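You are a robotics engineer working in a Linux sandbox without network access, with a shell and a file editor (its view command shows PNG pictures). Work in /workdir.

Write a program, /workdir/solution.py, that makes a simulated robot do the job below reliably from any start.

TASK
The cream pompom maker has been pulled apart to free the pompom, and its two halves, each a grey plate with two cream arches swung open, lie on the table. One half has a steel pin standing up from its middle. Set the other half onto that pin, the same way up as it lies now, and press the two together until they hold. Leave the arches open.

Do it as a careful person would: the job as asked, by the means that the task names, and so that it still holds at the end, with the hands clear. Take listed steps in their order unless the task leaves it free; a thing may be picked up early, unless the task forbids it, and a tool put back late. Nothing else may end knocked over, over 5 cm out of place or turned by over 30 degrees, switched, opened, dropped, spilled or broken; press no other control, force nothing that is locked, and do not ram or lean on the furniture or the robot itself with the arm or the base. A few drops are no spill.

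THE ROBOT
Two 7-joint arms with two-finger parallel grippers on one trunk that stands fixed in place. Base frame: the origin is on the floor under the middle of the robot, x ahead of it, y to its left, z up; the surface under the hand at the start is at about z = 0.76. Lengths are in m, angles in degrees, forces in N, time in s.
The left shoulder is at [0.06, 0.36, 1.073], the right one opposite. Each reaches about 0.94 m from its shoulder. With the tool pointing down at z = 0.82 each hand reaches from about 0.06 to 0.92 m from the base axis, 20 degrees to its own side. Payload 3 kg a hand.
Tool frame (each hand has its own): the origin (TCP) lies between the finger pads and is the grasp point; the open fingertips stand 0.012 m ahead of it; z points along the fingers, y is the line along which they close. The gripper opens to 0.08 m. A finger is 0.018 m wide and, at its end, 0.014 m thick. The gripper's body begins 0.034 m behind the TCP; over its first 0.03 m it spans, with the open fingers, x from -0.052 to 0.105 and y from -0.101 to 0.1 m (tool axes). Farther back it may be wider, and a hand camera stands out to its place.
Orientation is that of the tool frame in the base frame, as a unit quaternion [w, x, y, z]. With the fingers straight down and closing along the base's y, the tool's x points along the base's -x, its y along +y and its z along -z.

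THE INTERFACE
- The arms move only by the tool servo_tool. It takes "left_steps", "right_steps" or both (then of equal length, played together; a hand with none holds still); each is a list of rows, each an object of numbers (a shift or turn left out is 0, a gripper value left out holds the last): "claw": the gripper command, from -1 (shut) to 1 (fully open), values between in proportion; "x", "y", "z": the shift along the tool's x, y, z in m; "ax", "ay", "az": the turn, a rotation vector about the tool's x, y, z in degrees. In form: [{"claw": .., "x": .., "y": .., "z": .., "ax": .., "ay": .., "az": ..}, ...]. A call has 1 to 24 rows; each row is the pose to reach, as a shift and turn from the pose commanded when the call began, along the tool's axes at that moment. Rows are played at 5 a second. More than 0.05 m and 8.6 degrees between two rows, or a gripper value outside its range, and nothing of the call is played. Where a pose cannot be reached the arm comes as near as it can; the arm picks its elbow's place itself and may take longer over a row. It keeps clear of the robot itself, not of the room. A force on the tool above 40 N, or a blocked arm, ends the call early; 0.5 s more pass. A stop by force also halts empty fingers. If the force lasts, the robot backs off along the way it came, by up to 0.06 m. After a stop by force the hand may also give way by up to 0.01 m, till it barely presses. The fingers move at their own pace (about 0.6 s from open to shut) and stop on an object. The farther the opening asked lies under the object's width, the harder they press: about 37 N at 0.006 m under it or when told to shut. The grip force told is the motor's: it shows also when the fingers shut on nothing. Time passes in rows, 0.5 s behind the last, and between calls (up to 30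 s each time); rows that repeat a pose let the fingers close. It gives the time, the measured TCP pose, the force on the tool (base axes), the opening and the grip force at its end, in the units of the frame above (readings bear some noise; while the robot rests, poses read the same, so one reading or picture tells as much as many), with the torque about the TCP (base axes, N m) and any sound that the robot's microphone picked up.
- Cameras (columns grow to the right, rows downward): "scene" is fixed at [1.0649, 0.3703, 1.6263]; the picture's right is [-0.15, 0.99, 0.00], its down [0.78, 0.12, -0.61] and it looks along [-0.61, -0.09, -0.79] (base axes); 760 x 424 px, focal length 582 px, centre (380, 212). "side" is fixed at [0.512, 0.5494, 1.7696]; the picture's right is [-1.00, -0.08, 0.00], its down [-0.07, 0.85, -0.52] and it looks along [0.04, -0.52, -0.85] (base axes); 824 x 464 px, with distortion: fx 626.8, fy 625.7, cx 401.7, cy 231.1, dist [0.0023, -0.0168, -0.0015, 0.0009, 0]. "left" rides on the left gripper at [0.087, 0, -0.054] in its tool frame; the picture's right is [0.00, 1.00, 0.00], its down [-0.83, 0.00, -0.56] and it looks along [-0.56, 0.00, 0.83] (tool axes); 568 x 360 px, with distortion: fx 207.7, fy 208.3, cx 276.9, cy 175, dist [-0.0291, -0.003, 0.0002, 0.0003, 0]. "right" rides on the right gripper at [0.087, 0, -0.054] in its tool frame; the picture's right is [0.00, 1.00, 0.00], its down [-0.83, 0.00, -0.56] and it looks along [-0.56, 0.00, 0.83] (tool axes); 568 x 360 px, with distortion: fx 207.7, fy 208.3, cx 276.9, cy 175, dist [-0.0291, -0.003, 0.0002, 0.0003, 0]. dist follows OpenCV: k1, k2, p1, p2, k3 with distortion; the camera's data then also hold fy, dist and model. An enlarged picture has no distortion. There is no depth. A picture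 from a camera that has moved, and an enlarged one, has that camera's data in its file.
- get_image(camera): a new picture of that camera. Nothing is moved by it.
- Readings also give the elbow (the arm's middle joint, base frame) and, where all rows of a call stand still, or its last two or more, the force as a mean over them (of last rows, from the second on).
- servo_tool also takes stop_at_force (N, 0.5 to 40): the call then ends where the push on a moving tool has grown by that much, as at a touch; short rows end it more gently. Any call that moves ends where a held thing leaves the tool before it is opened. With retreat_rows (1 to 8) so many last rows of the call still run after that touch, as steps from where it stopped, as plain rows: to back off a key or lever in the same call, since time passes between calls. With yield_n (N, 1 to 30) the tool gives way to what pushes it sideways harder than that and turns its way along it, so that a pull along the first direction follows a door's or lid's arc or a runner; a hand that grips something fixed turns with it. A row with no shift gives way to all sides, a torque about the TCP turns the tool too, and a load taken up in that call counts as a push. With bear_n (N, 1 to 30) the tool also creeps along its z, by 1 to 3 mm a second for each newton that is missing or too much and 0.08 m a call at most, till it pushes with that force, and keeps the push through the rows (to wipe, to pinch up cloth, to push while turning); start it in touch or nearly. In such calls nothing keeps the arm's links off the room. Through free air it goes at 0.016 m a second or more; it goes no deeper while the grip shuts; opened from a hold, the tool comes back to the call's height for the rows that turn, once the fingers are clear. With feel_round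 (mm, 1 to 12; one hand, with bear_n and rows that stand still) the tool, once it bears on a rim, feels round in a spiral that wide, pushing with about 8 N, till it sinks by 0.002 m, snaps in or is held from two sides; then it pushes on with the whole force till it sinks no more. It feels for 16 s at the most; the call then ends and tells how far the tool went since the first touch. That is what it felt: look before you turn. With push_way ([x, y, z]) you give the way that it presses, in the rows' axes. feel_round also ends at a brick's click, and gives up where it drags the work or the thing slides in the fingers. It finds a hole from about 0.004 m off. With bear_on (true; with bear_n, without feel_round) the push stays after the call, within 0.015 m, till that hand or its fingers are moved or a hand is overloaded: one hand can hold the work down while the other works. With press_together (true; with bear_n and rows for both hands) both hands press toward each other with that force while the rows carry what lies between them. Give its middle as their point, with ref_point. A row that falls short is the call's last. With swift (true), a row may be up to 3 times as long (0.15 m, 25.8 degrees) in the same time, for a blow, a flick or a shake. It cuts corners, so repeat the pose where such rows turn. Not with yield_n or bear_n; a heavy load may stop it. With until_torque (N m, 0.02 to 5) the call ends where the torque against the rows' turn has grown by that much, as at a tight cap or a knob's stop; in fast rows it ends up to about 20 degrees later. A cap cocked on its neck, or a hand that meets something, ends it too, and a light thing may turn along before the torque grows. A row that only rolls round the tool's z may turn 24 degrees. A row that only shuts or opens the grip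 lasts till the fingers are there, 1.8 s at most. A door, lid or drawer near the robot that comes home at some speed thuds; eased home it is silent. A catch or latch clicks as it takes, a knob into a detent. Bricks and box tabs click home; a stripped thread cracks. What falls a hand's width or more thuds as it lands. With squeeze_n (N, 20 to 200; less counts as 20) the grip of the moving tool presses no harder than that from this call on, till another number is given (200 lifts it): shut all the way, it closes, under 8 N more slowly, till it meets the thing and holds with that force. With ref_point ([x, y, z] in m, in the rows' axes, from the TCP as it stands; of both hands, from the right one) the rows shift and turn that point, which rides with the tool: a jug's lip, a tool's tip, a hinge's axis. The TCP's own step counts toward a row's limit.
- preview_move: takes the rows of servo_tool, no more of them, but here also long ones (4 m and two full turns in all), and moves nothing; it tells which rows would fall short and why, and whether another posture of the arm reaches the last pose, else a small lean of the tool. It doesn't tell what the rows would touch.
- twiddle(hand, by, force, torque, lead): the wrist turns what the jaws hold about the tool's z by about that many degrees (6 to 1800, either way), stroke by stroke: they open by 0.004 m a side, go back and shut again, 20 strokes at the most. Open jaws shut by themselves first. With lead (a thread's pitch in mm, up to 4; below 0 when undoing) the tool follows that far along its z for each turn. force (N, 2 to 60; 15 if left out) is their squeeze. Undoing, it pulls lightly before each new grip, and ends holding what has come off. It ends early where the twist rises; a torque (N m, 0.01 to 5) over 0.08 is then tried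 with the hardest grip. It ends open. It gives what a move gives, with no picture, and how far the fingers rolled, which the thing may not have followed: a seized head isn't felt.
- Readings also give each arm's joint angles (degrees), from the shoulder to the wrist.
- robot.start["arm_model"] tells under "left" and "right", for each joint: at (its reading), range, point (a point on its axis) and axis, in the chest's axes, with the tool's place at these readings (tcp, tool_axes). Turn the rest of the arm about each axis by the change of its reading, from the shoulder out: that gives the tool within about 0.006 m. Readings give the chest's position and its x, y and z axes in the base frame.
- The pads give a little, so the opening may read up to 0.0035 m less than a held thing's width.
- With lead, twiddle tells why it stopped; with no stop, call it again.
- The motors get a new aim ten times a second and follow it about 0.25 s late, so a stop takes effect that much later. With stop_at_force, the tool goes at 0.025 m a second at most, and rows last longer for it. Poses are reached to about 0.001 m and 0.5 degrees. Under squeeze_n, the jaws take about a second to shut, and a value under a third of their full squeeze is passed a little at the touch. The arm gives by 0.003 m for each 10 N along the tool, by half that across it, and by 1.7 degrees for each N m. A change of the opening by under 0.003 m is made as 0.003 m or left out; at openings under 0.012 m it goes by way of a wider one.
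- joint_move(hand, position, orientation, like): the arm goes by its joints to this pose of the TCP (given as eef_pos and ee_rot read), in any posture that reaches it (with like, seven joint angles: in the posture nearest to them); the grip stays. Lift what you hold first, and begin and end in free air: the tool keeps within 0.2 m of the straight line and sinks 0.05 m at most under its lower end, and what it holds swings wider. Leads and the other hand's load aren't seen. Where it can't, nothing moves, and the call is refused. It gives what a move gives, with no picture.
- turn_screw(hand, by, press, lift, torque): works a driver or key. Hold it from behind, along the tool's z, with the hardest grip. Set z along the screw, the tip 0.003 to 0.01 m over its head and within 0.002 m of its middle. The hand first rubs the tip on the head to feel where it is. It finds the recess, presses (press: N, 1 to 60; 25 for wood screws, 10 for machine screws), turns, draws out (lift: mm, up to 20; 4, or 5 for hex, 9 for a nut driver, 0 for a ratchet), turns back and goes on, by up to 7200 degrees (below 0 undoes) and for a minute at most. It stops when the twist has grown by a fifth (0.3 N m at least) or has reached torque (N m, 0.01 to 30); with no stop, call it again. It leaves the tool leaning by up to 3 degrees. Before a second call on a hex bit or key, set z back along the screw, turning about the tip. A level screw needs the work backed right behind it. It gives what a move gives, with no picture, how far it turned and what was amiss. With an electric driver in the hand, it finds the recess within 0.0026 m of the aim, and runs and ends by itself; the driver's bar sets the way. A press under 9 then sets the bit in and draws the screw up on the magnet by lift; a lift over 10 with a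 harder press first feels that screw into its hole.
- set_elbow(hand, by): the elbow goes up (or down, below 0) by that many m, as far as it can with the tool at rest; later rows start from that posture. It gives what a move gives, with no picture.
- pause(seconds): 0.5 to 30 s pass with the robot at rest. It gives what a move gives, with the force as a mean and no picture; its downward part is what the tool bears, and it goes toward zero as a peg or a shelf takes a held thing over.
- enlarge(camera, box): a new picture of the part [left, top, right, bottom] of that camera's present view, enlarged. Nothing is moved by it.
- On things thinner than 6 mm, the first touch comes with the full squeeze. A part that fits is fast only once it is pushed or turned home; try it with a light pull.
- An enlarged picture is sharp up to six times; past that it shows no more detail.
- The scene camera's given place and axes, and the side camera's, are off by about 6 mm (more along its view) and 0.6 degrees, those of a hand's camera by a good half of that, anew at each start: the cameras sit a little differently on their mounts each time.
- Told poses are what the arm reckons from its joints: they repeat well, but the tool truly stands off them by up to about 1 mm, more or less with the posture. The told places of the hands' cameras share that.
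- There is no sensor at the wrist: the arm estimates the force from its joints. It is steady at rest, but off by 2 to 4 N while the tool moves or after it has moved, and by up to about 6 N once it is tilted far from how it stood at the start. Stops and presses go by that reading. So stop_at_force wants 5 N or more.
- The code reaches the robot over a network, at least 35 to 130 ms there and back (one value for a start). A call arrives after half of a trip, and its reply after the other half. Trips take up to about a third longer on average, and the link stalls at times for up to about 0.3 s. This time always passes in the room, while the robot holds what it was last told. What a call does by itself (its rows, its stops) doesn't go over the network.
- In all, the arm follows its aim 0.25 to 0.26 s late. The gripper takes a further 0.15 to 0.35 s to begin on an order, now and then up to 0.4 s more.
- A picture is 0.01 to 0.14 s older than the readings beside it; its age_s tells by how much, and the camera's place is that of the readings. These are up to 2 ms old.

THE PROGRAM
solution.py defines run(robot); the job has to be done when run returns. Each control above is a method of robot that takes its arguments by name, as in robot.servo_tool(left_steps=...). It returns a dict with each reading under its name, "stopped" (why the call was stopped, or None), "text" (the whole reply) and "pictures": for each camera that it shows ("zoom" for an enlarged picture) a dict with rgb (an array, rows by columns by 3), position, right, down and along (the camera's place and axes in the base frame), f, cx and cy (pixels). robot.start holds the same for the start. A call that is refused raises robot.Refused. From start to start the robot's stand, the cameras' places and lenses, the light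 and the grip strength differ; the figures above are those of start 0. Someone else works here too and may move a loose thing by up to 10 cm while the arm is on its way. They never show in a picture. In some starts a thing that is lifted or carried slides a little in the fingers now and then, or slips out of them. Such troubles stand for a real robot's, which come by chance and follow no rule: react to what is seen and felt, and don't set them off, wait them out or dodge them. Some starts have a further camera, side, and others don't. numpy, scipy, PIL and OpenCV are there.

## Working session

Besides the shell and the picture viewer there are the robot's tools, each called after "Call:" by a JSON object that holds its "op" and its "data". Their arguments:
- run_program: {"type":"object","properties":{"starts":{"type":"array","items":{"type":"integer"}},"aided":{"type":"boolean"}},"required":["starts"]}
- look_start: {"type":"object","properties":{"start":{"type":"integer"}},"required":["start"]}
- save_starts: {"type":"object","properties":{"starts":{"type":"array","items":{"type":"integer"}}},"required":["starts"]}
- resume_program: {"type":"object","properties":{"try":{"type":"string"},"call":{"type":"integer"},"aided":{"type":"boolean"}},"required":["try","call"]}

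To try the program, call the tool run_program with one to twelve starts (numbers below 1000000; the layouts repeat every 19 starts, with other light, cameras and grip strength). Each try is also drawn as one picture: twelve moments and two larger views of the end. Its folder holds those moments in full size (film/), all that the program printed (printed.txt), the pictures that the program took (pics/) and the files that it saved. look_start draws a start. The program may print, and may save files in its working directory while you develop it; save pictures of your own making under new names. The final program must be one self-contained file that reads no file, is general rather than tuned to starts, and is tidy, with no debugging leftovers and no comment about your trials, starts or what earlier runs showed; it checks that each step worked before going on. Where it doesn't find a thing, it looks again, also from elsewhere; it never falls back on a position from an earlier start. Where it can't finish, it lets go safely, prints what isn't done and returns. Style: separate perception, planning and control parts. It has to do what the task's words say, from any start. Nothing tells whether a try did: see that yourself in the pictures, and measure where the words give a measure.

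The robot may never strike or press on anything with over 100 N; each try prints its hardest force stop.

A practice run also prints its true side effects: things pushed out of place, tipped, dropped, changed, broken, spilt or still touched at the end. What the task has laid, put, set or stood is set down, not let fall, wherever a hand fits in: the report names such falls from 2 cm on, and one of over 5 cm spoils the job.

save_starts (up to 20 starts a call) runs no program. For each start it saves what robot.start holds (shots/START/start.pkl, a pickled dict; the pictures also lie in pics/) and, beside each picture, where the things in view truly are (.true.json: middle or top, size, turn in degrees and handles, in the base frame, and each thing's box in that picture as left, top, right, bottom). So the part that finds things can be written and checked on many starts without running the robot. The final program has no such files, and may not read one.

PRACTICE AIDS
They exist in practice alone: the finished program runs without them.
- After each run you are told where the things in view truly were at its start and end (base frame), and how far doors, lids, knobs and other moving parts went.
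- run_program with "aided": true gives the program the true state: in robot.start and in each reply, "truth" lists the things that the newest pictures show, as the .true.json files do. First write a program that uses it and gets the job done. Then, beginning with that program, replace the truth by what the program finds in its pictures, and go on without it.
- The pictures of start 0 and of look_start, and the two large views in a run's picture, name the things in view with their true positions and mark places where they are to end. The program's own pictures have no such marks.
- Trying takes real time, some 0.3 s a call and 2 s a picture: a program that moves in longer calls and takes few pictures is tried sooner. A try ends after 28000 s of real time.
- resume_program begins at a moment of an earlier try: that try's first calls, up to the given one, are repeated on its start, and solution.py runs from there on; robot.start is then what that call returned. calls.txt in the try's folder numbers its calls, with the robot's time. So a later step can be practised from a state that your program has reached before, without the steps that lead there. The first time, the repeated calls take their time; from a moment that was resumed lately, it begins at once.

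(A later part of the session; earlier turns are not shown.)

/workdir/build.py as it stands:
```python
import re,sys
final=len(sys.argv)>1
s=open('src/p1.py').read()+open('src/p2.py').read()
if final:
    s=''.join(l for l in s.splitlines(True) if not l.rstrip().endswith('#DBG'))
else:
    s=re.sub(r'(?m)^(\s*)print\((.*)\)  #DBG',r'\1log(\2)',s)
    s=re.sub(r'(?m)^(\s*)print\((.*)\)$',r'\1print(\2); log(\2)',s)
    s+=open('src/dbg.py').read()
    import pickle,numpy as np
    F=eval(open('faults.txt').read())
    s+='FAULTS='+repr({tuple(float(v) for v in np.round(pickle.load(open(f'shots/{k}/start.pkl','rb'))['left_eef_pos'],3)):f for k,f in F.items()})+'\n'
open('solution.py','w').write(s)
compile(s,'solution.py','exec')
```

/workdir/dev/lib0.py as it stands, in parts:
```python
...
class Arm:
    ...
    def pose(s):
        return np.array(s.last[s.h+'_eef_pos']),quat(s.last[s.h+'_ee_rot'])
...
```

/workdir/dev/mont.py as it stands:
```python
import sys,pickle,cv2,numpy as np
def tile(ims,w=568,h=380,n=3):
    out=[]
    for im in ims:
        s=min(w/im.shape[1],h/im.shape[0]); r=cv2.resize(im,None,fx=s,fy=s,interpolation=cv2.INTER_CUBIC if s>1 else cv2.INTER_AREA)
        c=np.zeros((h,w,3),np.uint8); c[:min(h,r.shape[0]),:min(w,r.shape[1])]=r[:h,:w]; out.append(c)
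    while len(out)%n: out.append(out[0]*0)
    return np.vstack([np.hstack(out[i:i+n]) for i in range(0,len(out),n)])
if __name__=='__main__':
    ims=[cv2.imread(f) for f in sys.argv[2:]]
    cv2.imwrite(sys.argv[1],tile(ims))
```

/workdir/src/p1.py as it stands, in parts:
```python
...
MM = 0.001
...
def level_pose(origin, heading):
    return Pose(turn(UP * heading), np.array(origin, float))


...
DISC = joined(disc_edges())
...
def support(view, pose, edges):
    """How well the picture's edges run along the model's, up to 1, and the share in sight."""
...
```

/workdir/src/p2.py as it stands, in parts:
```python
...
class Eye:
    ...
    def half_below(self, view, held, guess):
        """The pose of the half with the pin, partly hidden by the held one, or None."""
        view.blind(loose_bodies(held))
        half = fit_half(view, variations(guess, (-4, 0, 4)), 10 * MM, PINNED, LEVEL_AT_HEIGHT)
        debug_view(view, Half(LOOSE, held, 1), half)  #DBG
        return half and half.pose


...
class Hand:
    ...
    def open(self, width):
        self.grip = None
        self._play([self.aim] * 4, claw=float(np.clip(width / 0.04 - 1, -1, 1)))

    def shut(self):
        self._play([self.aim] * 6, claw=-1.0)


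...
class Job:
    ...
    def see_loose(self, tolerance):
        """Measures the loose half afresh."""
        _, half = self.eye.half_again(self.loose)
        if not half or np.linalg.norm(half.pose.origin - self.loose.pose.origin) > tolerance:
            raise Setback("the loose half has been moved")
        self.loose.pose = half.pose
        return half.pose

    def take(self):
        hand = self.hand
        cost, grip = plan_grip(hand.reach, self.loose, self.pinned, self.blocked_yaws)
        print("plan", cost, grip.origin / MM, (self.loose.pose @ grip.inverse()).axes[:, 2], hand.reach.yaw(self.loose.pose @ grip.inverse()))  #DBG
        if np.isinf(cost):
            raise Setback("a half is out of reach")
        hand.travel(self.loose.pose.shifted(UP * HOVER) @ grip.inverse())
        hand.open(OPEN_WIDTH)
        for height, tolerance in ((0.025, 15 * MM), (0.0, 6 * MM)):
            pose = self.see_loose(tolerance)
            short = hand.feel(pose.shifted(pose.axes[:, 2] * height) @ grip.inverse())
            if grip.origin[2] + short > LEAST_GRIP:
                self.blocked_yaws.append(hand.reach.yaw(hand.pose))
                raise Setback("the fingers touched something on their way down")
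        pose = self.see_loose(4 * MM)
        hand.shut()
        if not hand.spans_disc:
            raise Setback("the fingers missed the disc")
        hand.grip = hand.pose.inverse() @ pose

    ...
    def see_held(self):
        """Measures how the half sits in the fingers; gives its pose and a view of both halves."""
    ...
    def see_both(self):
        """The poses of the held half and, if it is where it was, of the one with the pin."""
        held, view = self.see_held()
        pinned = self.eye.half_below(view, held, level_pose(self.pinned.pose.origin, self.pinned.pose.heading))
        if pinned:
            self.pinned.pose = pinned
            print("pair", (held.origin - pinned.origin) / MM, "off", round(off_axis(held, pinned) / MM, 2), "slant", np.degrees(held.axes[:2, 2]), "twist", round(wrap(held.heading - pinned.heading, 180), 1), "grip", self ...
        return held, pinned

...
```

Call:
{"op": "run_program", "data": {"starts": [8,10,12,13,14,15]}}

```text
start 8: the program ran to its end; ended at 117 s after 82 calls; force stops 0; side effects: none; picture: runs/019_start8/film.png
truly, at the start (base frame, m): pompom maker half middle [0.7, 0.41, 0.785], turned -78.0 degrees; red first upper arch middle [0.694, 0.405, 0.782], turned to 0.0 degrees (shut 0.0, open 180.0); red second upper arch middle [0.706, 0.415, 0.782], turned to -0.0 degrees (shut 0.0, open 180.0); red first lower arch middle [0.694, 0.405, 0.771], turned to 0.0 degrees (shut 0.0, open 180.0); red second lower arch middle [0.706, 0.415, 0.771], turned to -0.0 degrees (shut 0.0, open 180.0); cream first upper arch middle [0.705, -0.173, 0.765], turned to 172.0 degrees (shut 0.0, open 180.0); pompom maker middle [0.7, 0.41, 0.768], turned -78.0 degrees; yarn snippet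 middle [0.77, 0.35, 0.761], turned 4.0 degrees; pompom maker half middle [0.7, -0.09, 0.768], turned -90.0 degrees; pompom tie middle [0.819, 0.355, 0.764]; cream second lower arch middle [0.739, 0.11, 0.772], turned to 168.0 degrees (shut 0.0, open 180.0); loose yarn middle [0.807, -0.371, 0.773]; pompom middle [0.846, 0.402, 0.78]; pompom maker half middle [0.715, 0.555, 0.785], turned -98.0 degrees; orange first upper arch middle [0.699, 0.554, 0.781], turned to 0.0 degrees (shut 0.0, open 180.0); index card middle [0.675, -0.505, 0.761], turned -87.0 degrees
truly, at the end (base frame, m): pompom maker half middle [0.823, 0.116, 0.785], turned 0.0 degrees; pompom middle [0.809, 0.048, 0.786]; pompom maker middle [0.823, 0.116, 0.768], turned 0.0 degrees; cream second upper arch middle [0.74, 0.11, 0.781], turned to 171.4 degrees (shut 0.0, open 180.0); cream first upper arch middle [0.906, 0.121, 0.781], turned to 171.5 degrees (shut 0.0, open 180.0); cream second lower arch middle [0.74, 0.114, 0.772], turned to 167.6 degrees (shut 0.0, open 180.0); cream first lower arch middle [0.906, 0.121, 0.772], turned to 172.1 degrees (shut 0.0, open 180.0); long pompom tie middle [0.859, 0.044, 0.765]; short pompom tie middle [0.855, 0.044, 0.763]; yarn snippet middle [0.858, 0.198, 0.761], turned -98.0 degrees; pompom hanging loop middle [0.826, -0.001, 0.765]; pompom tie middle [0.819, 0.355, 0.764]; yarn snippet middle [0.77, 0.35, 0.761], turned 4.0 degrees; cereal bowl middle [1.07, 0.04, 0.794], turned -90.0 degrees; pompom middle [0.846, 0.402, 0.78]; pompom maker half middle [0.7, 0.41, 0.785], turned -78.0 degrees
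truly, parts that move: red first upper arch turns from 0 (shut) to 180 (open) degrees: 0 at the start, 0 to 0 on the way, 0 at the end; red second upper arch turns from 0 (shut) to 180 (open) degrees: -0 at the start, -0 to -0 on the way, -0 at the end; red first lower arch turns from 0 (shut) to 180 (open) degrees: 0 at the start, 0 to 0 on the way, 0 at the end; red second lower arch turns from 0 (shut) to 180 (open) degrees: -0 at the start, -0 to -0 on the way, -0 at the end; cream first upper arch turns from 0 (shut) to 180 (open) degrees: 172 at the start, 171.5 to 172 on the way, 171.5 at the end; cream second lower arch turns from 0 (shut) to 180 (open) degrees: 168 at the start, 167.6 to 168 on the way, 167.6 at the end; orange first upper arch turns from 0 (shut) to 180 (open) degrees: 0 at the start, 0 to 0 on the way, 0 at the end; orange first lower arch turns from 0 (shut) to 180 (open) degrees: 0 at the start, 0 to 0 on the way, 0 at the end
Setback: the half has slipped out of the fingers.
Done: the halves are pressed together and hold.

start 10: the program ran to its end; ended at 121 s after 83 calls; force stops 0; side effects: none; picture: runs/019_start10/film.png
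truly, at the start (base frame, m): cream first upper arch middle [0.655, -0.173, 0.765], turned to 172.0 degrees (shut 0.0, open 180.0); cream second lower arch middle [0.689, 0.11, 0.772], turned to 168.0 degrees (shut 0.0, open 180.0); pompom maker half middle [0.65, -0.09, 0.768], turned -90.0 degrees; pompom maker half middle [0.65, 0.41, 0.785], turned -78.0 degrees; red first upper arch middle [0.644, 0.405, 0.782], turned to 0.0 degrees (shut 0.0, open 180.0); red first lower arch middle [0.644, 0.405, 0.771], turned to 0.0 degrees (shut 0.0, open 180.0); red second upper arch middle [0.656, 0.415, 0.782], turned to -0.0 degrees (shut 0.0, open 180.0); cream second upper arch middle [0.647, -0.007, 0.765], turned to 168.0 degrees (shut 0.0, open 180.0); red second lower arch middle [0.656, 0.415, 0.771], turned to -0.0 degrees (shut 0.0, open 180.0); pompom maker middle [0.65, 0.41, 0.768], turned -78.0 degrees; pompom middle [0.759, 0.048, 0.786]; pompom maker middle [0.772, 0.114, 0.768], turned 1.0 degrees; loose yarn middle [0.757, -0.371, 0.773]; pompom tie middle [0.769, 0.355, 0.764]; short pompom tie middle [0.805, 0.044, 0.763]; pompom hanging loop middle [0.775, -0.001, 0.765]
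truly, at the end (base frame, m): pompom maker half middle [0.772, 0.117, 0.785], turned 1.0 degrees; pompom middle [0.759, 0.046, 0.786]; pompom maker middle [0.772, 0.117, 0.768], turned 5.0 degrees; cream second upper arch middle [0.689, 0.109, 0.781], turned to 174.1 degrees (shut 0.0, open 180.0); cream first upper arch middle [0.855, 0.121, 0.781], turned to 168.7 degrees (shut 0.0, open 180.0); cream second lower arch middle [0.689, 0.107, 0.772], turned to 167.9 degrees (shut 0.0, open 180.0); cream first lower arch middle [0.854, 0.129, 0.772], turned to 172.0 degrees (shut 0.0, open 180.0); long pompom tie middle [0.809, 0.043, 0.765]; short pompom tie middle [0.805, 0.043, 0.763]; yarn snippet middle [0.808, 0.198, 0.761], turned -98.0 degrees; pompom hanging loop middle [0.775, -0.003, 0.765]; pompom tie middle [0.769, 0.355, 0.764]; yarn snippet middle [0.72, 0.35, 0.761], turned 4.0 degrees; cereal bowl middle [1.02, 0.04, 0.794], turned -90.0 degrees; pompom middle [0.796, 0.402, 0.78]; index card middle [0.625, -0.505, 0.761], turned -87.0 degrees
truly, parts that move: cream first upper arch turns from 0 (shut) to 180 (open) degrees: 172 at the start, 168.7 to 172 on the way, 168.7 at the end; cream second lower arch turns from 0 (shut) to 180 (open) degrees: 168 at the start, 167.9 to 168 on the way, 167.9 at the end; red first upper arch turns from 0 (shut) to 180 (open) degrees: 0 at the start, 0 to 0 on the way, 0 at the end; red first lower arch turns from 0 (shut) to 180 (open) degrees: 0 at the start, 0 to 0 on the way, 0 at the end; red second upper arch turns from 0 (shut) to 180 (open) degrees: -0 at the start, -0 to -0 on the way, -0 at the end; cream second upper arch turns from 0 (shut) to 180 (open) degrees: 168 at the start, 168 to 174.2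 on the way, 174.1 at the end; red second lower arch turns from 0 (shut) to 180 (open) degrees: -0 at the start, -0 to -0 on the way, -0 at the end; cream first lower arch turns from 0 (shut) to 180 (open) degrees: 172 at the start, 172 to 172 on the way, 172 at the end
Setback: the half has slipped out of the fingers.
Done: the halves are pressed together and hold.

start 12: the program ran to its end; ended at 179 s after 126 calls; force stops 0; side effects: none; picture: runs/019_start12/film.png
truly, at the start (base frame, m): cream first upper arch middle [0.605, -0.123, 0.765], turned to 172.0 degrees (shut 0.0, open 180.0); pompom maker half middle [0.6, -0.04, 0.768], turned -90.0 degrees; cream second upper arch middle [0.597, 0.043, 0.765], turned to 168.0 degrees (shut 0.0, open 180.0); cream second lower arch middle [0.639, 0.16, 0.772], turned to 168.0 degrees (shut 0.0, open 180.0); loose yarn middle [0.707, -0.321, 0.773]; pompom middle [0.709, 0.098, 0.786]; pompom maker half middle [0.6, 0.46, 0.785], turned -78.0 degrees; red first upper arch middle [0.594, 0.455, 0.782], turned to 0.0 degrees (shut 0.0, open 180.0); pompom hanging loop middle [0.725, 0.049, 0.765]; pompom maker middle [0.722, 0.164, 0.768], turned 1.0 degrees; red first lower arch middle [0.594, 0.455, 0.771], turned to 0.0 degrees (shut 0.0, open 180.0); red second upper arch middle [0.606, 0.465, 0.782], turned to -0.0 degrees (shut 0.0, open 180.0); red second lower arch middle [0.606, 0.465, 0.771], turned to -0.0 degrees (shut 0.0, open 180.0); pompom maker middle [0.6, 0.46, 0.768], turned -78.0 degrees; index card middle [0.575, -0.455, 0.761], turned -87.0 degrees; short pompom tie middle [0.755, 0.094, 0.763]
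truly, at the end (base frame, m): cream pompom maker pin middle [0.722, 0.165, 0.781], turned to 0.5 degrees (shut 0.0, open 360.0); pompom maker half middle [0.722, 0.165, 0.785], turned 0.0 degrees; pompom middle [0.712, 0.1, 0.786]; pompom maker middle [0.722, 0.165, 0.768], turned 0.0 degrees; cream second upper arch middle [0.639, 0.164, 0.781], turned to 165.3 degrees (shut 0.0, open 180.0); cream first upper arch middle [0.804, 0.177, 0.781], turned to 180.0 degrees (shut 0.0, open 180.0); cream second lower arch middle [0.639, 0.163, 0.772], turned to 167.7 degrees (shut 0.0, open 180.0); cream first lower arch middle [0.805, 0.17, 0.772], turned to 172.1 degrees (shut 0.0, open 180.0); long pompom tie middle [0.761, 0.094, 0.765]; short pompom tie middle [0.757, 0.094, 0.763]; yarn snippet middle [0.758, 0.248, 0.761], turned -98.0 degrees; pompom hanging loop middle [0.725, 0.051, 0.765]; pompom tie middle [0.719, 0.405, 0.764]; yarn snippet middle [0.67, 0.4, 0.761], turned 4.0 degrees; cereal bowl middle [0.97, 0.09, 0.794], turned -90.0 degrees; index card middle [0.575, -0.455, 0.761], turned -87.0 degrees
truly, parts that move: cream first upper arch turns from 0 (shut) to 180 (open) degrees: 172 at the start, 172 to 180 on the way, 180 at the end; cream second upper arch turns from 0 (shut) to 180 (open) degrees: 168 at the start, 165.3 to 168 on the way, 165.3 at the end; cream second lower arch turns from 0 (shut) to 180 (open) degrees: 168 at the start, 167.7 to 168 on the way, 167.7 at the end; red first upper arch turns from 0 (shut) to 180 (open) degrees: 0 at the start, 0 to 0 on the way, 0 at the end; red first lower arch turns from 0 (shut) to 180 (open) degrees: 0 at the start, 0 to 0 on the way, 0 at the end; red second upper arch turns from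 0 (shut) to 180 (open) degrees: -0 at the start, -0 to -0 on the way, -0 at the end; red second lower arch turns from 0 (shut) to 180 (open) degrees: -0 at the start, -0 to -0 on the way, -0 at the end; yarn winder spindle turns from 0 (shut) to 360 (open) degrees: 0 at the start, 0 to 0 on the way, 0 at the end
Setback: the half has slipped out of the fingers.
Setback: the loose half has been moved.
Setback: the loose half has been moved.
Done: the halves are pressed together and hold.

start 13: the program ran to its end; ended at 606 s after 300 calls; force stops 0; side effects: none; picture: runs/019_start13/film.png
truly, at the start (base frame, m): pompom maker half middle [0.65, 0.41, 0.785], turned -78.0 degrees; red first upper arch middle [0.644, 0.405, 0.782], turned to 0.0 degrees (shut 0.0, open 180.0); cream second lower arch middle [0.689, 0.11, 0.772], turned to 168.0 degrees (shut 0.0, open 180.0); red first lower arch middle [0.644, 0.405, 0.771], turned to 0.0 degrees (shut 0.0, open 180.0); red second upper arch middle [0.656, 0.415, 0.782], turned to -0.0 degrees (shut 0.0, open 180.0); red second lower arch middle [0.656, 0.415, 0.771], turned to -0.0 degrees (shut 0.0, open 180.0); pompom maker middle [0.65, 0.41, 0.768], turned -78.0 degrees; cream first upper arch middle [0.655, -0.173, 0.765], turned to 172.0 degrees (shut 0.0, open 180.0); pompom tie middle [0.769, 0.355, 0.764]; pompom maker middle [0.772, 0.114, 0.768], turned 1.0 degrees; pompom maker half middle [0.65, -0.09, 0.768], turned -90.0 degrees; pompom middle [0.759, 0.048, 0.786]; pompom middle [0.796, 0.402, 0.78]; cream second upper arch middle [0.647, -0.007, 0.765], turned to 168.0 degrees (shut 0.0, open 180.0); loose yarn middle [0.757, -0.371, 0.773]; yarn snippet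 middle [0.75, 0.46, 0.761], turned -90.0 degrees
truly, at the end (base frame, m): cream second upper arch middle [0.668, 0.08, 0.779], turned to 167.3 degrees (shut 0.0, open 180.0); pompom hanging loop middle [0.775, -0.003, 0.765]; pompom middle [0.759, 0.046, 0.786]; index card middle [0.625, -0.505, 0.761], turned -87.0 degrees; loose yarn middle [0.757, -0.371, 0.773]; cream second lower arch middle [0.689, 0.116, 0.772], turned to 167.5 degrees (shut 0.0, open 180.0); pompom maker half middle [0.75, 0.086, 0.771], turned 5.0 degrees; short pompom tie middle [0.804, 0.041, 0.763]; long pompom tie middle [0.808, 0.043, 0.765]; ink pad middle [0.665, -0.65, 0.768], turned -90.0 degrees; pompom maker middle [0.772, 0.117, 0.768], turned -1.0 degrees; cream first upper arch middle [0.834, 0.087, 0.771], turned to 171.5 degrees (shut 0.0, open 180.0); rubber stamp middle [0.73, -0.545, 0.798], turned -84.0 degrees; cream first lower arch middle [0.855, 0.121, 0.772], turned to 172.1 degrees (shut 0.0, open 180.0)
truly, parts that move: red first upper arch turns from 0 (shut) to 180 (open) degrees: 0 at the start, 0 to 0 on the way, 0 at the end; cream second lower arch turns from 0 (shut) to 180 (open) degrees: 168 at the start, 167.5 to 168 on the way, 167.5 at the end; red first lower arch turns from 0 (shut) to 180 (open) degrees: 0 at the start, 0 to 0 on the way, 0 at the end; red second upper arch turns from 0 (shut) to 180 (open) degrees: -0 at the start, -0 to -0 on the way, -0 at the end; red second lower arch turns from 0 (shut) to 180 (open) degrees: -0 at the start, -0 to -0 on the way, -0 at the end; cream first upper arch turns from 0 (shut) to 180 (open) degrees: 172 at the start, 171.5 to 172 on the way, 171.5 at the end; cream second upper arch turns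 from 0 (shut) to 180 (open) degrees: 168 at the start, 167.3 to 168 on the way, 167.3 at the end; cream first lower arch turns from 0 (shut) to 180 (open) degrees: 172 at the start, 172 to 172.1 on the way, 172.1 at the end
Setback: the half has slipped out of the fingers.
Setback: not found: the loose half.
Setback: not found: the loose half.
Setback: not found: the loose half.
Setback: not found: the loose half.
Setback: not found: the loose half.
Setback: not found: the loose half.
Setback: not found: the loose half.
Not done: the halves are not known to be pressed together.

start 14: the program ran to its end; ended at 134 s after 104 calls; force stops 0; side effects: none; picture: runs/019_start14/film.png
truly, at the start (base frame, m): cream first upper arch middle [0.705, -0.173, 0.765], turned to 172.0 degrees (shut 0.0, open 180.0); pompom maker half middle [0.7, -0.09, 0.768], turned -90.0 degrees; cream second upper arch middle [0.697, -0.007, 0.765], turned to 168.0 degrees (shut 0.0, open 180.0); cream second lower arch middle [0.739, 0.11, 0.772], turned to 168.0 degrees (shut 0.0, open 180.0); red first upper arch middle [0.694, 0.405, 0.782], turned to 0.0 degrees (shut 0.0, open 180.0); pompom maker half middle [0.7, 0.41, 0.785], turned -78.0 degrees; red first lower arch middle [0.694, 0.405, 0.771], turned to 0.0 degrees (shut 0.0, open 180.0); red second upper arch middle [0.706, 0.415, 0.782], turned to -0.0 degrees (shut 0.0, open 180.0); pompom maker middle [0.7, 0.41, 0.768], turned -78.0 degrees; red second lower arch middle [0.706, 0.415, 0.771], turned to -0.0 degrees (shut 0.0, open 180.0); index card middle [0.675, -0.505, 0.761], turned -87.0 degrees; loose yarn middle [0.807, -0.371, 0.773]; pompom middle [0.809, 0.048, 0.786];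 pompom maker middle [0.822, 0.114, 0.768], turned 1.0 degrees; pompom tie middle [0.818, 0.355, 0.764]
truly, at the end (base frame, m): pompom maker half middle [0.82, 0.116, 0.785], turned -1.0 degrees; pompom middle [0.809, 0.045, 0.786]; pompom maker middle [0.82, 0.116, 0.768], turned -2.0 degrees; cream second upper arch middle [0.737, 0.111, 0.781], turned to 173.1 degrees (shut 0.0, open 180.0); cream first upper arch middle [0.903, 0.119, 0.781], turned to 170.8 degrees (shut 0.0, open 180.0); cream second lower arch middle [0.737, 0.116, 0.772], turned to 167.6 degrees (shut 0.0, open 180.0); cream first lower arch middle [0.903, 0.118, 0.772], turned to 171.9 degrees (shut 0.0, open 180.0); long pompom tie middle [0.858, 0.044, 0.765]; short pompom tie middle [0.855, 0.043, 0.763]; yarn snippet middle [0.858, 0.198, 0.761], turned -98.0 degrees; pompom hanging loop middle [0.826, -0.003, 0.765]; pompom tie middle [0.818, 0.355, 0.764]; yarn snippet middle [0.77, 0.35, 0.761], turned 4.0 degrees; cereal bowl middle [1.07, 0.04, 0.794], turned -90.0 degrees; pompom middle [0.846, 0.402, 0.78]; pompom maker half middle [0.7, 0.41, 0.785], turned -78.0 degrees
truly, parts that move: cream first upper arch turns from 0 (shut) to 180 (open) degrees: 172 at the start, 170.7 to 172 on the way, 170.8 at the end; cream second upper arch turns from 0 (shut) to 180 (open) degrees: 168 at the start, 168 to 173.1 on the way, 173.1 at the end; cream second lower arch turns from 0 (shut) to 180 (open) degrees: 168 at the start, 167 to 168 on the way, 167.6 at the end; red first upper arch turns from 0 (shut) to 180 (open) degrees: 0 at the start, 0 to 0 on the way, 0 at the end; red first lower arch turns from 0 (shut) to 180 (open) degrees: 0 at the start, 0 to 0 on the way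, 0 at the end; red second upper arch turns from 0 (shut) to 180 (open) degrees: -0 at the start, -0 to -0 on the way, -0 at the end; red second lower arch turns from 0 (shut) to 180 (open) degrees: -0 at the start, -0 to -0 on the way, -0 at the end; cream first lower arch turns from 0 (shut) to 180 (open) degrees: 172 at the start, 171.9 to 172 on the way, 171.9 at the end
Setback: the half has slipped out of the fingers.
Setback: the half with the pin has been moved.
Setback: the half with the pin has been moved.
Setback: the half with the pin has been moved.
Done: the halves are pressed together and hold.

start 15: the program ran to its end; ended at 115 s after 84 calls; force stops 0; side effects: none; picture: runs/019_start15/film.png
truly, at the start (base frame, m): cream second lower arch middle [0.689, 0.11, 0.772], turned to 168.0 degrees (shut 0.0, open 180.0); cream second upper arch middle [0.647, -0.007, 0.765], turned to 168.0 degrees (shut 0.0, open 180.0); cream first upper arch middle [0.655, -0.173, 0.765], turned to 172.0 degrees (shut 0.0, open 180.0); pompom maker half middle [0.65, -0.09, 0.768], turned -90.0 degrees; pompom maker half middle [0.65, 0.41, 0.785], turned -78.0 degrees; red first upper arch middle [0.644, 0.405, 0.782], turned to 0.0 degrees (shut 0.0, open 180.0); pompom middle [0.759, 0.048, 0.786]; red first lower arch middle [0.644, 0.405, 0.771], turned to 0.0 degrees (shut 0.0, open 180.0); red second upper arch middle [0.656, 0.415, 0.782], turned to -0.0 degrees (shut 0.0, open 180.0); pompom maker middle [0.772, 0.114, 0.768], turned 1.0 degrees; red second lower arch middle [0.656, 0.415, 0.771], turned to -0.0 degrees (shut 0.0, open 180.0); pompom maker middle [0.65, 0.41, 0.768], turned -78.0 degrees; pompom tie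 middle [0.769, 0.355, 0.764]; pompom hanging loop middle [0.775, -0.001, 0.765]; short pompom tie middle [0.805, 0.044, 0.763]; long pompom tie middle [0.809, 0.044, 0.765]
truly, at the end (base frame, m): pompom maker half middle [0.772, 0.115, 0.785], turned 1.0 degrees; pompom middle [0.759, 0.048, 0.786]; pompom maker middle [0.772, 0.115, 0.768], turned 2.0 degrees; cream second upper arch middle [0.689, 0.111, 0.781], turned to 168.0 degrees (shut 0.0, open 180.0); cream first upper arch middle [0.855, 0.122, 0.781], turned to 171.9 degrees (shut 0.0, open 180.0); cream second lower arch middle [0.689, 0.11, 0.772], turned to 168.0 degrees (shut 0.0, open 180.0); cream first lower arch middle [0.854, 0.123, 0.772], turned to 172.0 degrees (shut 0.0, open 180.0); long pompom tie middle [0.809, 0.044, 0.765]; short pompom tie middle [0.805, 0.044, 0.763]; yarn snippet middle [0.808, 0.198, 0.761], turned -98.0 degrees; pompom hanging loop middle [0.775, -0.001, 0.765]; pompom tie middle [0.769, 0.355, 0.764]; yarn snippet middle [0.72, 0.35, 0.761], turned 4.0 degrees; cereal bowl middle [1.02, 0.04, 0.794], turned -90.0 degrees; index card middle [0.625, -0.505, 0.761], turned -87.0 degrees; pompom maker half middle [0.65, 0.41, 0.785], turned -78.0 degrees
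truly, parts that move: cream second lower arch turns from 0 (shut) to 180 (open) degrees: 168 at the start, 168 to 168 on the way, 168 at the end; cream second upper arch turns from 0 (shut) to 180 (open) degrees: 168 at the start, 168 to 168 on the way, 168 at the end; cream first upper arch turns from 0 (shut) to 180 (open) degrees: 172 at the start, 171.9 to 172 on the way, 171.9 at the end; red first upper arch turns from 0 (shut) to 180 (open) degrees: 0 at the start, 0 to 0 on the way, 0 at the end; red first lower arch turns from 0 (shut) to 180 (open) degrees: 0 at the start, 0 to 0 on the way, 0 at the end; red second upper arch turns from 0 (shut) to 180 (open) degrees: -0 at the start, -0 to -0 on the way, -0 at the end; red second lower arch turns from 0 (shut) to 180 (open) degrees: -0 at the start, -0 to -0 on the way, -0 at the end; cream first lower arch turns from 0 (shut) to 180 (open) degrees: 172 at the start, 172 to 172 on the way, 172 at the end
Setback: the half has slipped out of the fingers.
Done: the halves are pressed together and hold.
```

```bash
cd /workdir && for s in 12 13 14; do echo == $s; grep -v '^t=' runs/019_start$s/log.txt | cut -c1-190 | sed -n '17,52p'; done
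```

```text
== 12
Setback: the half has slipped out of the fingers.
view 11 [('half ', 0.91)]
view 12 [('loose', 0.86)]
view 13 [('half ', 0.95)]
noted half with the pin [722.5 162.9 763.2] 0.2 0.6 0.95 [(array([714.2,  97. , 788. ]), 29)]
view 14 [('loose', 0.87)]
noted loose half [664.3  72.2 777.1] 135.3 1.5 0.87 [(array([712.2, 101.1, 788. ]), 34)]
plan 0.08478668371561093 [0.  0.  1.8] [ 0.3 -0.  -1. ] -179.69028096595414
view 15 [('loose', 0.77)]
view 16 [('loose', 0.64)]
view 17 [None]
Setback: the loose half has been moved.
view 18 [('half ', 0.65)]
view 19 [('loose', 0.72)]
view 20 [('half ', 0.96)]
noted half with the pin [722.7 163.1 763.3] 0.2 0.6 0.96 [(array([715. ,  96.7, 788. ]), 28)]
view 21 [('loose', 0.86)]
noted loose half [664.2  72.2 777.1] 135.3 1.6 0.86 [(array([712.5, 101.7, 788. ]), 34)]
plan 0.08480596596850101 [0.  0.  1.8] [ 0.3 -0.  -1. ] -179.71088647152874
view 22 [('loose', 0.77)]
view 23 [('loose', 0.63)]
view 24 [None]
Setback: the loose half has been moved.
view 25 [('half ', 0.64)]
view 26 [('loose', 0.73)]
view 27 [('half ', 0.95)]
noted half with the pin [722.5 163.1 763.1] 0.1 0.7 0.95 [(array([715. ,  97.6, 788. ]), 28)]
view 28 [('loose', 0.86)]
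noted loose half [664.4  72.3 777.1] 135.3 1.6 0.86 [(array([712.6, 101.8, 788. ]), 34)]
plan 0.0846523287838021 [0.  0.  1.8] [ 0.3 -0.  -1. ] -179.66120043708113
view 29 [('loose', 0.76)]
view 30 [('loose', 0.67)]
view 31 [('loose', 0.48)]
seat 0.0744056301665637 -179.8698031667999
view 32 [('loose', 1.0), ('half ', 0.82)]
pair [-0.8 -0.1 89.2] off 0.83 slant [0.1 0.3] twist -0.5 grip [-0.3  0.4  1.5] low [722.5 163.  763. ]
== 13
Setback: the half has slipped out of the fingers.
view 11 [('half ', 0.67)]
view 12 [None]
view 13 [None]
view 14 [None]
view 15 [None]
view 16 [None]
view 17 [None]
view 18 [None]
view 19 [None]
view 20 [None]
view 21 [None]
view 22 [None]
view 23 [None]
view 24 [None]
view 25 [None]
view 26 [None]
view 27 [None]
Setback: not found: the loose half.
view 28 [None]
view 29 [None]
view 30 [None]
view 31 [('half ', 0.64)]
view 32 [None]
view 33 [None]
view 34 [None]
view 35 [None]
view 36 [None]
view 37 [None]
view 38 [None]
view 39 [None]
view 40 [None]
view 41 [None]
view 42 [None]
view 43 [None]
view 44 [None]
== 14
Setback: the half has slipped out of the fingers.
view 11 [('half ', 0.61)]
view 12 [('loose', 0.77)]
view 13 [('half ', 0.57)]
noted half with the pin [821.  113.6 763.6] 178.0 1.6 0.57 [(array([809.6,  42.1, 788. ]), 28)]
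view 14 [('loose', 0.95)]
noted loose half [757.2  83.6 777.9] 175.3 4.5 0.95 [(array([807.7,  44.9, 788. ]), 32)]
plan 4.603217190906117 [0.  0.  1.8] [ 0.4 -0.4 -0.9] -229.80360063827607
view 15 [('loose', 0.95)]
view 16 [('loose', 0.94)]
view 17 [('loose', 0.91)]
seat 0.4323157565659746 178.04520859669293
view 18 [('loose', 1.0), ('half ', 0.8)]
pair [ 0.9 -2.1 95.9] off 2.5 slant [0.3 0.9] twist 0.2 grip [-0.8  1.5  1.7] low [818.5 115.4 763.6]
view 19 [('loose', 1.0), None]
Setback: the half with the pin has been moved.
view 20 [('loose', 1.0), None]
seat 0.46155188288774723 177.67432594314792
view 21 [('loose', 1.0), ('half ', 0.82)]
pair [-0.2 -0.2 83.4] off 0.27 slant [-0.1 -0.2] twist 0.3 grip [-1.   1.1  1.8] low [818.9 115.5 763.7]
view 22 [('loose', 1.0), ('half ', 0.87)]
pair [ 0.   0.1 49.3] off 0.07 slant [0.4 0.4] twist -0.1 grip [-1.   1.3  1.4] low [818.6 115.4 763.7]
view 23 [('loose', 1.0), None]
Setback: the half with the pin has been moved.
view 24 [('loose', 1.0), None]
seat 0.4434203445227525 177.9673038770823
view 25 [('loose', 1.0), ('half ', 0.83)]
pair [-0.2 -0.1 84.4] off 0.25 slant [-0.1 -0.2] twist -0.1 grip [-0.8  1.   1.2] low [818.7 115.7 763.7]
view 26 [('loose', 1.0), None]
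Setback: the half with the pin has been moved.
view 27 [('loose', 1.0), None]
seat 0.43803111381144966 178.00267253173377
view 28 [('loose', 1.0), ('half ', 0.8)]
pair [ 0.4  0.  85. ] off 1.39 slant [-2.3  3.5] twist 1.2 grip [-0.7  1.4  1.9] low [818.6 115.4 763.6]
view 29 [('loose', 1.0), ('half ', 0.87)]
pair [ 0.  -0.1 48.4] off 0.17 slant [-0.2  0.2] twist 1.6 grip [-0.5  1.2  1.9] low [818.9 115.2 763.6]
```

```bash
cd /workdir && python3 dev/mont.py view/m.png runs/019_start12/dbg{15,16,17}.png runs/019_start13/dbg{11,12,14}.png runs/019_start14/dbg{19,22,23}.png
```

```text
(no output)
```

View /workdir/view/m.png

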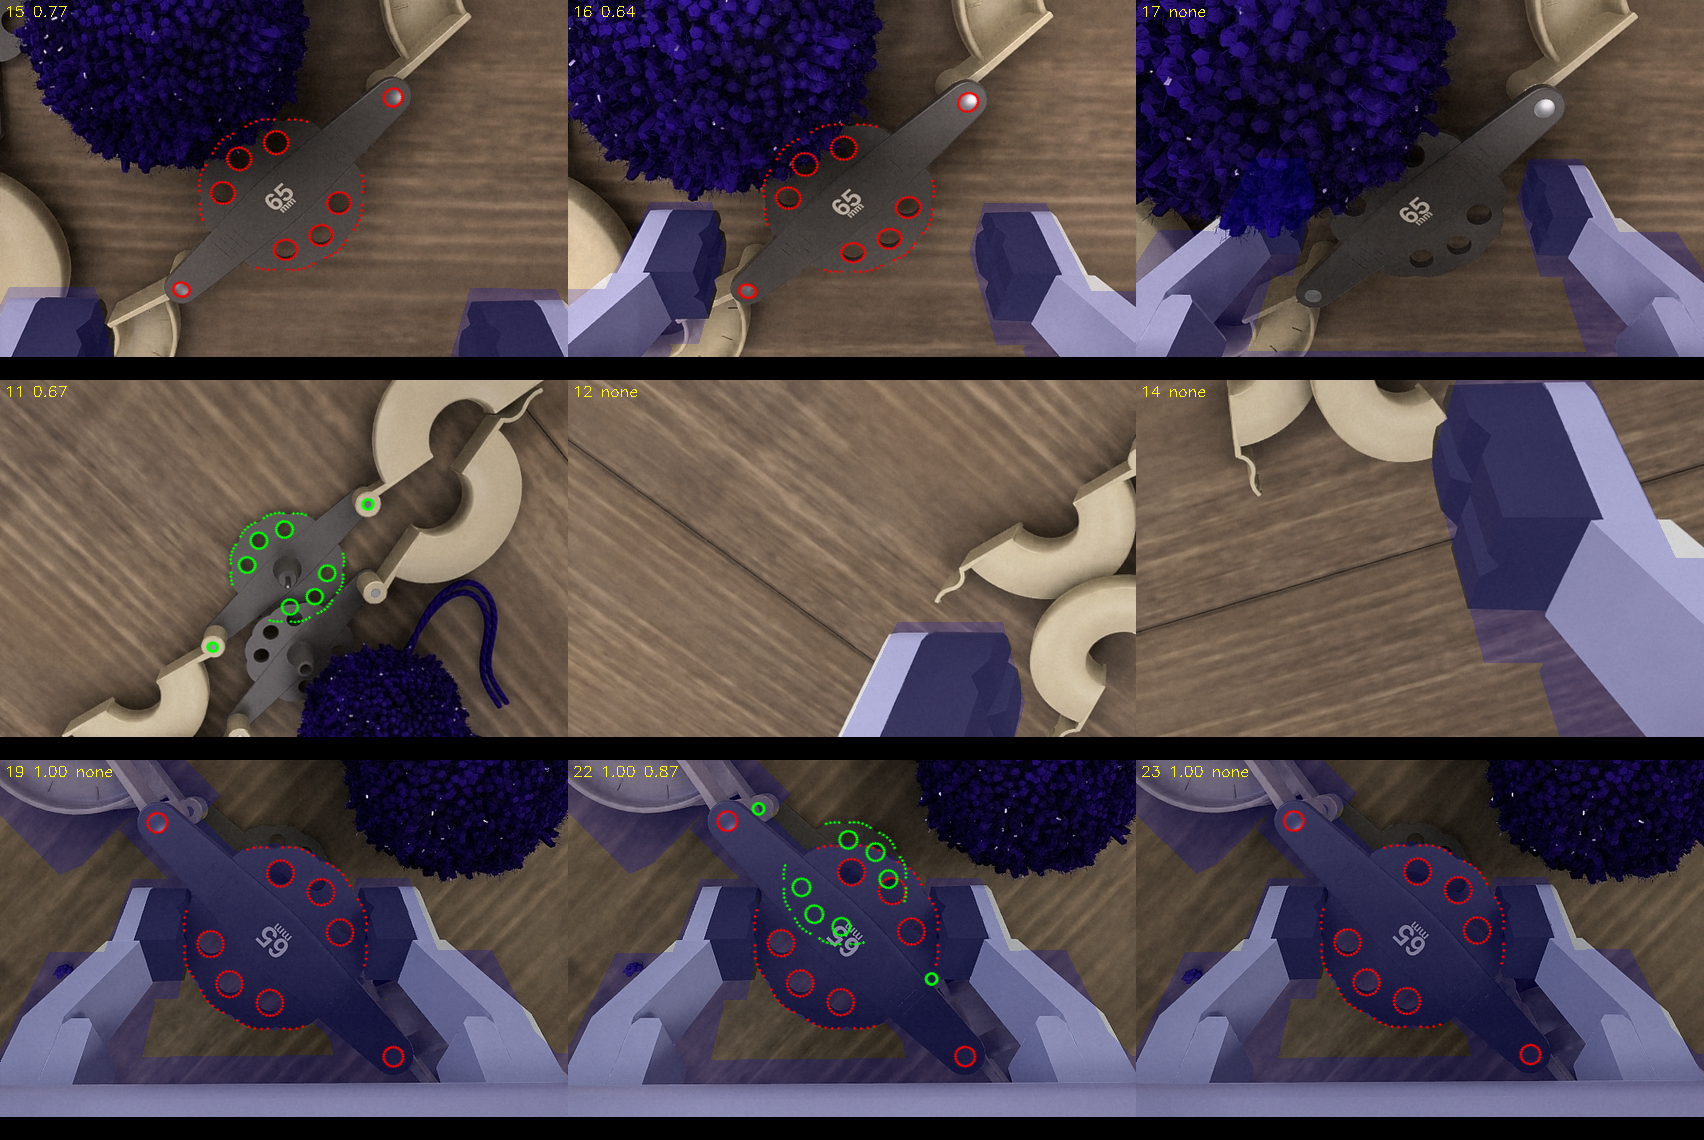

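```bash
cd /workdir && python3 - <<'EOF'
p=open('src/p2.py').read()
def rep(a,b):
    global p
    assert p.count(a)==1,(p.count(a),a)
    p=p.replace(a,b)
rep('''        pose = self.see_loose(4 * MM)
        hand.shut()
''','''        hand.shut()
''')
rep('''        """The poses of the held half and, if it is where it was, of the one with the pin."""
        held, view = self.see_held()
        pinned = self.eye.half_below(view, held, level_pose(self.pinned.pose.origin, self.pinned.pose.heading))
        if pinned:
''','''        """The poses of the held half and, unless it is seen to be gone, of the one with the pin."""
        held, view = self.see_held()
        last = level_pose(self.pinned.pose.origin, self.pinned.pose.heading)
        pinned = self.eye.half_below(view, held, last)
        print("in sight", support(view, last, DISC)[1])  #DBG
        if not pinned and support(view, last, DISC)[1] < 0.2:
            pinned = last
        if pinned:
''')
open('src/p2.py','w').write(p)
EOF
echo "{}" > faults.txt && python3 build.py && cat dev/summary.py
```

```text
import sys,glob,re,os
runs=sorted(glob.glob('runs/*'))
first=int(sys.argv[1])
for r in runs:
    n=int(os.path.basename(r).split('_')[0])
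    if n<first or not os.path.exists(r+'/log.txt'): continue
    if len(sys.argv)>2 and n>int(sys.argv[2]): continue
    L=open(r+'/log.txt').read().split('\n')
    out=[]
    moves=[l for l in L if l.startswith('t=')]
    for i,l in enumerate(moves):
        if 'heard' in l:
            f=lambda l: re.search(r'F \[(.*?)\]',l).group(1).split()[2]
            out.append(f"{re.search(r'heard: ([^]]*)',l).group(1)[:30]} F{f(moves[i-1])}/{f(l)}")
    q=[float(x) for l in L if l.startswith('view') for x in re.findall(r', ([0-9.]+)\)',l)]
    none=sum(l.count('None') for l in L if l.startswith('view'))
    mis=[l.split()[-1][:4] for l in L if l.startswith('mount')]
    grip=max(float(re.search(r'open \S+ (\S+)',l).group(1)) for l in moves)
    print(os.path.basename(r),[l[6:] for l in L if l.startswith('FAULT')],moves[-1].split()[0],'grip',grip,'minq',min(q,default=0),'none',none,'mis',mis,'pairs',sum(l.startswith('pair') for l in L),out,[l[:60] for l in L if l.startswith(('Setback','Not','Done'))])
```

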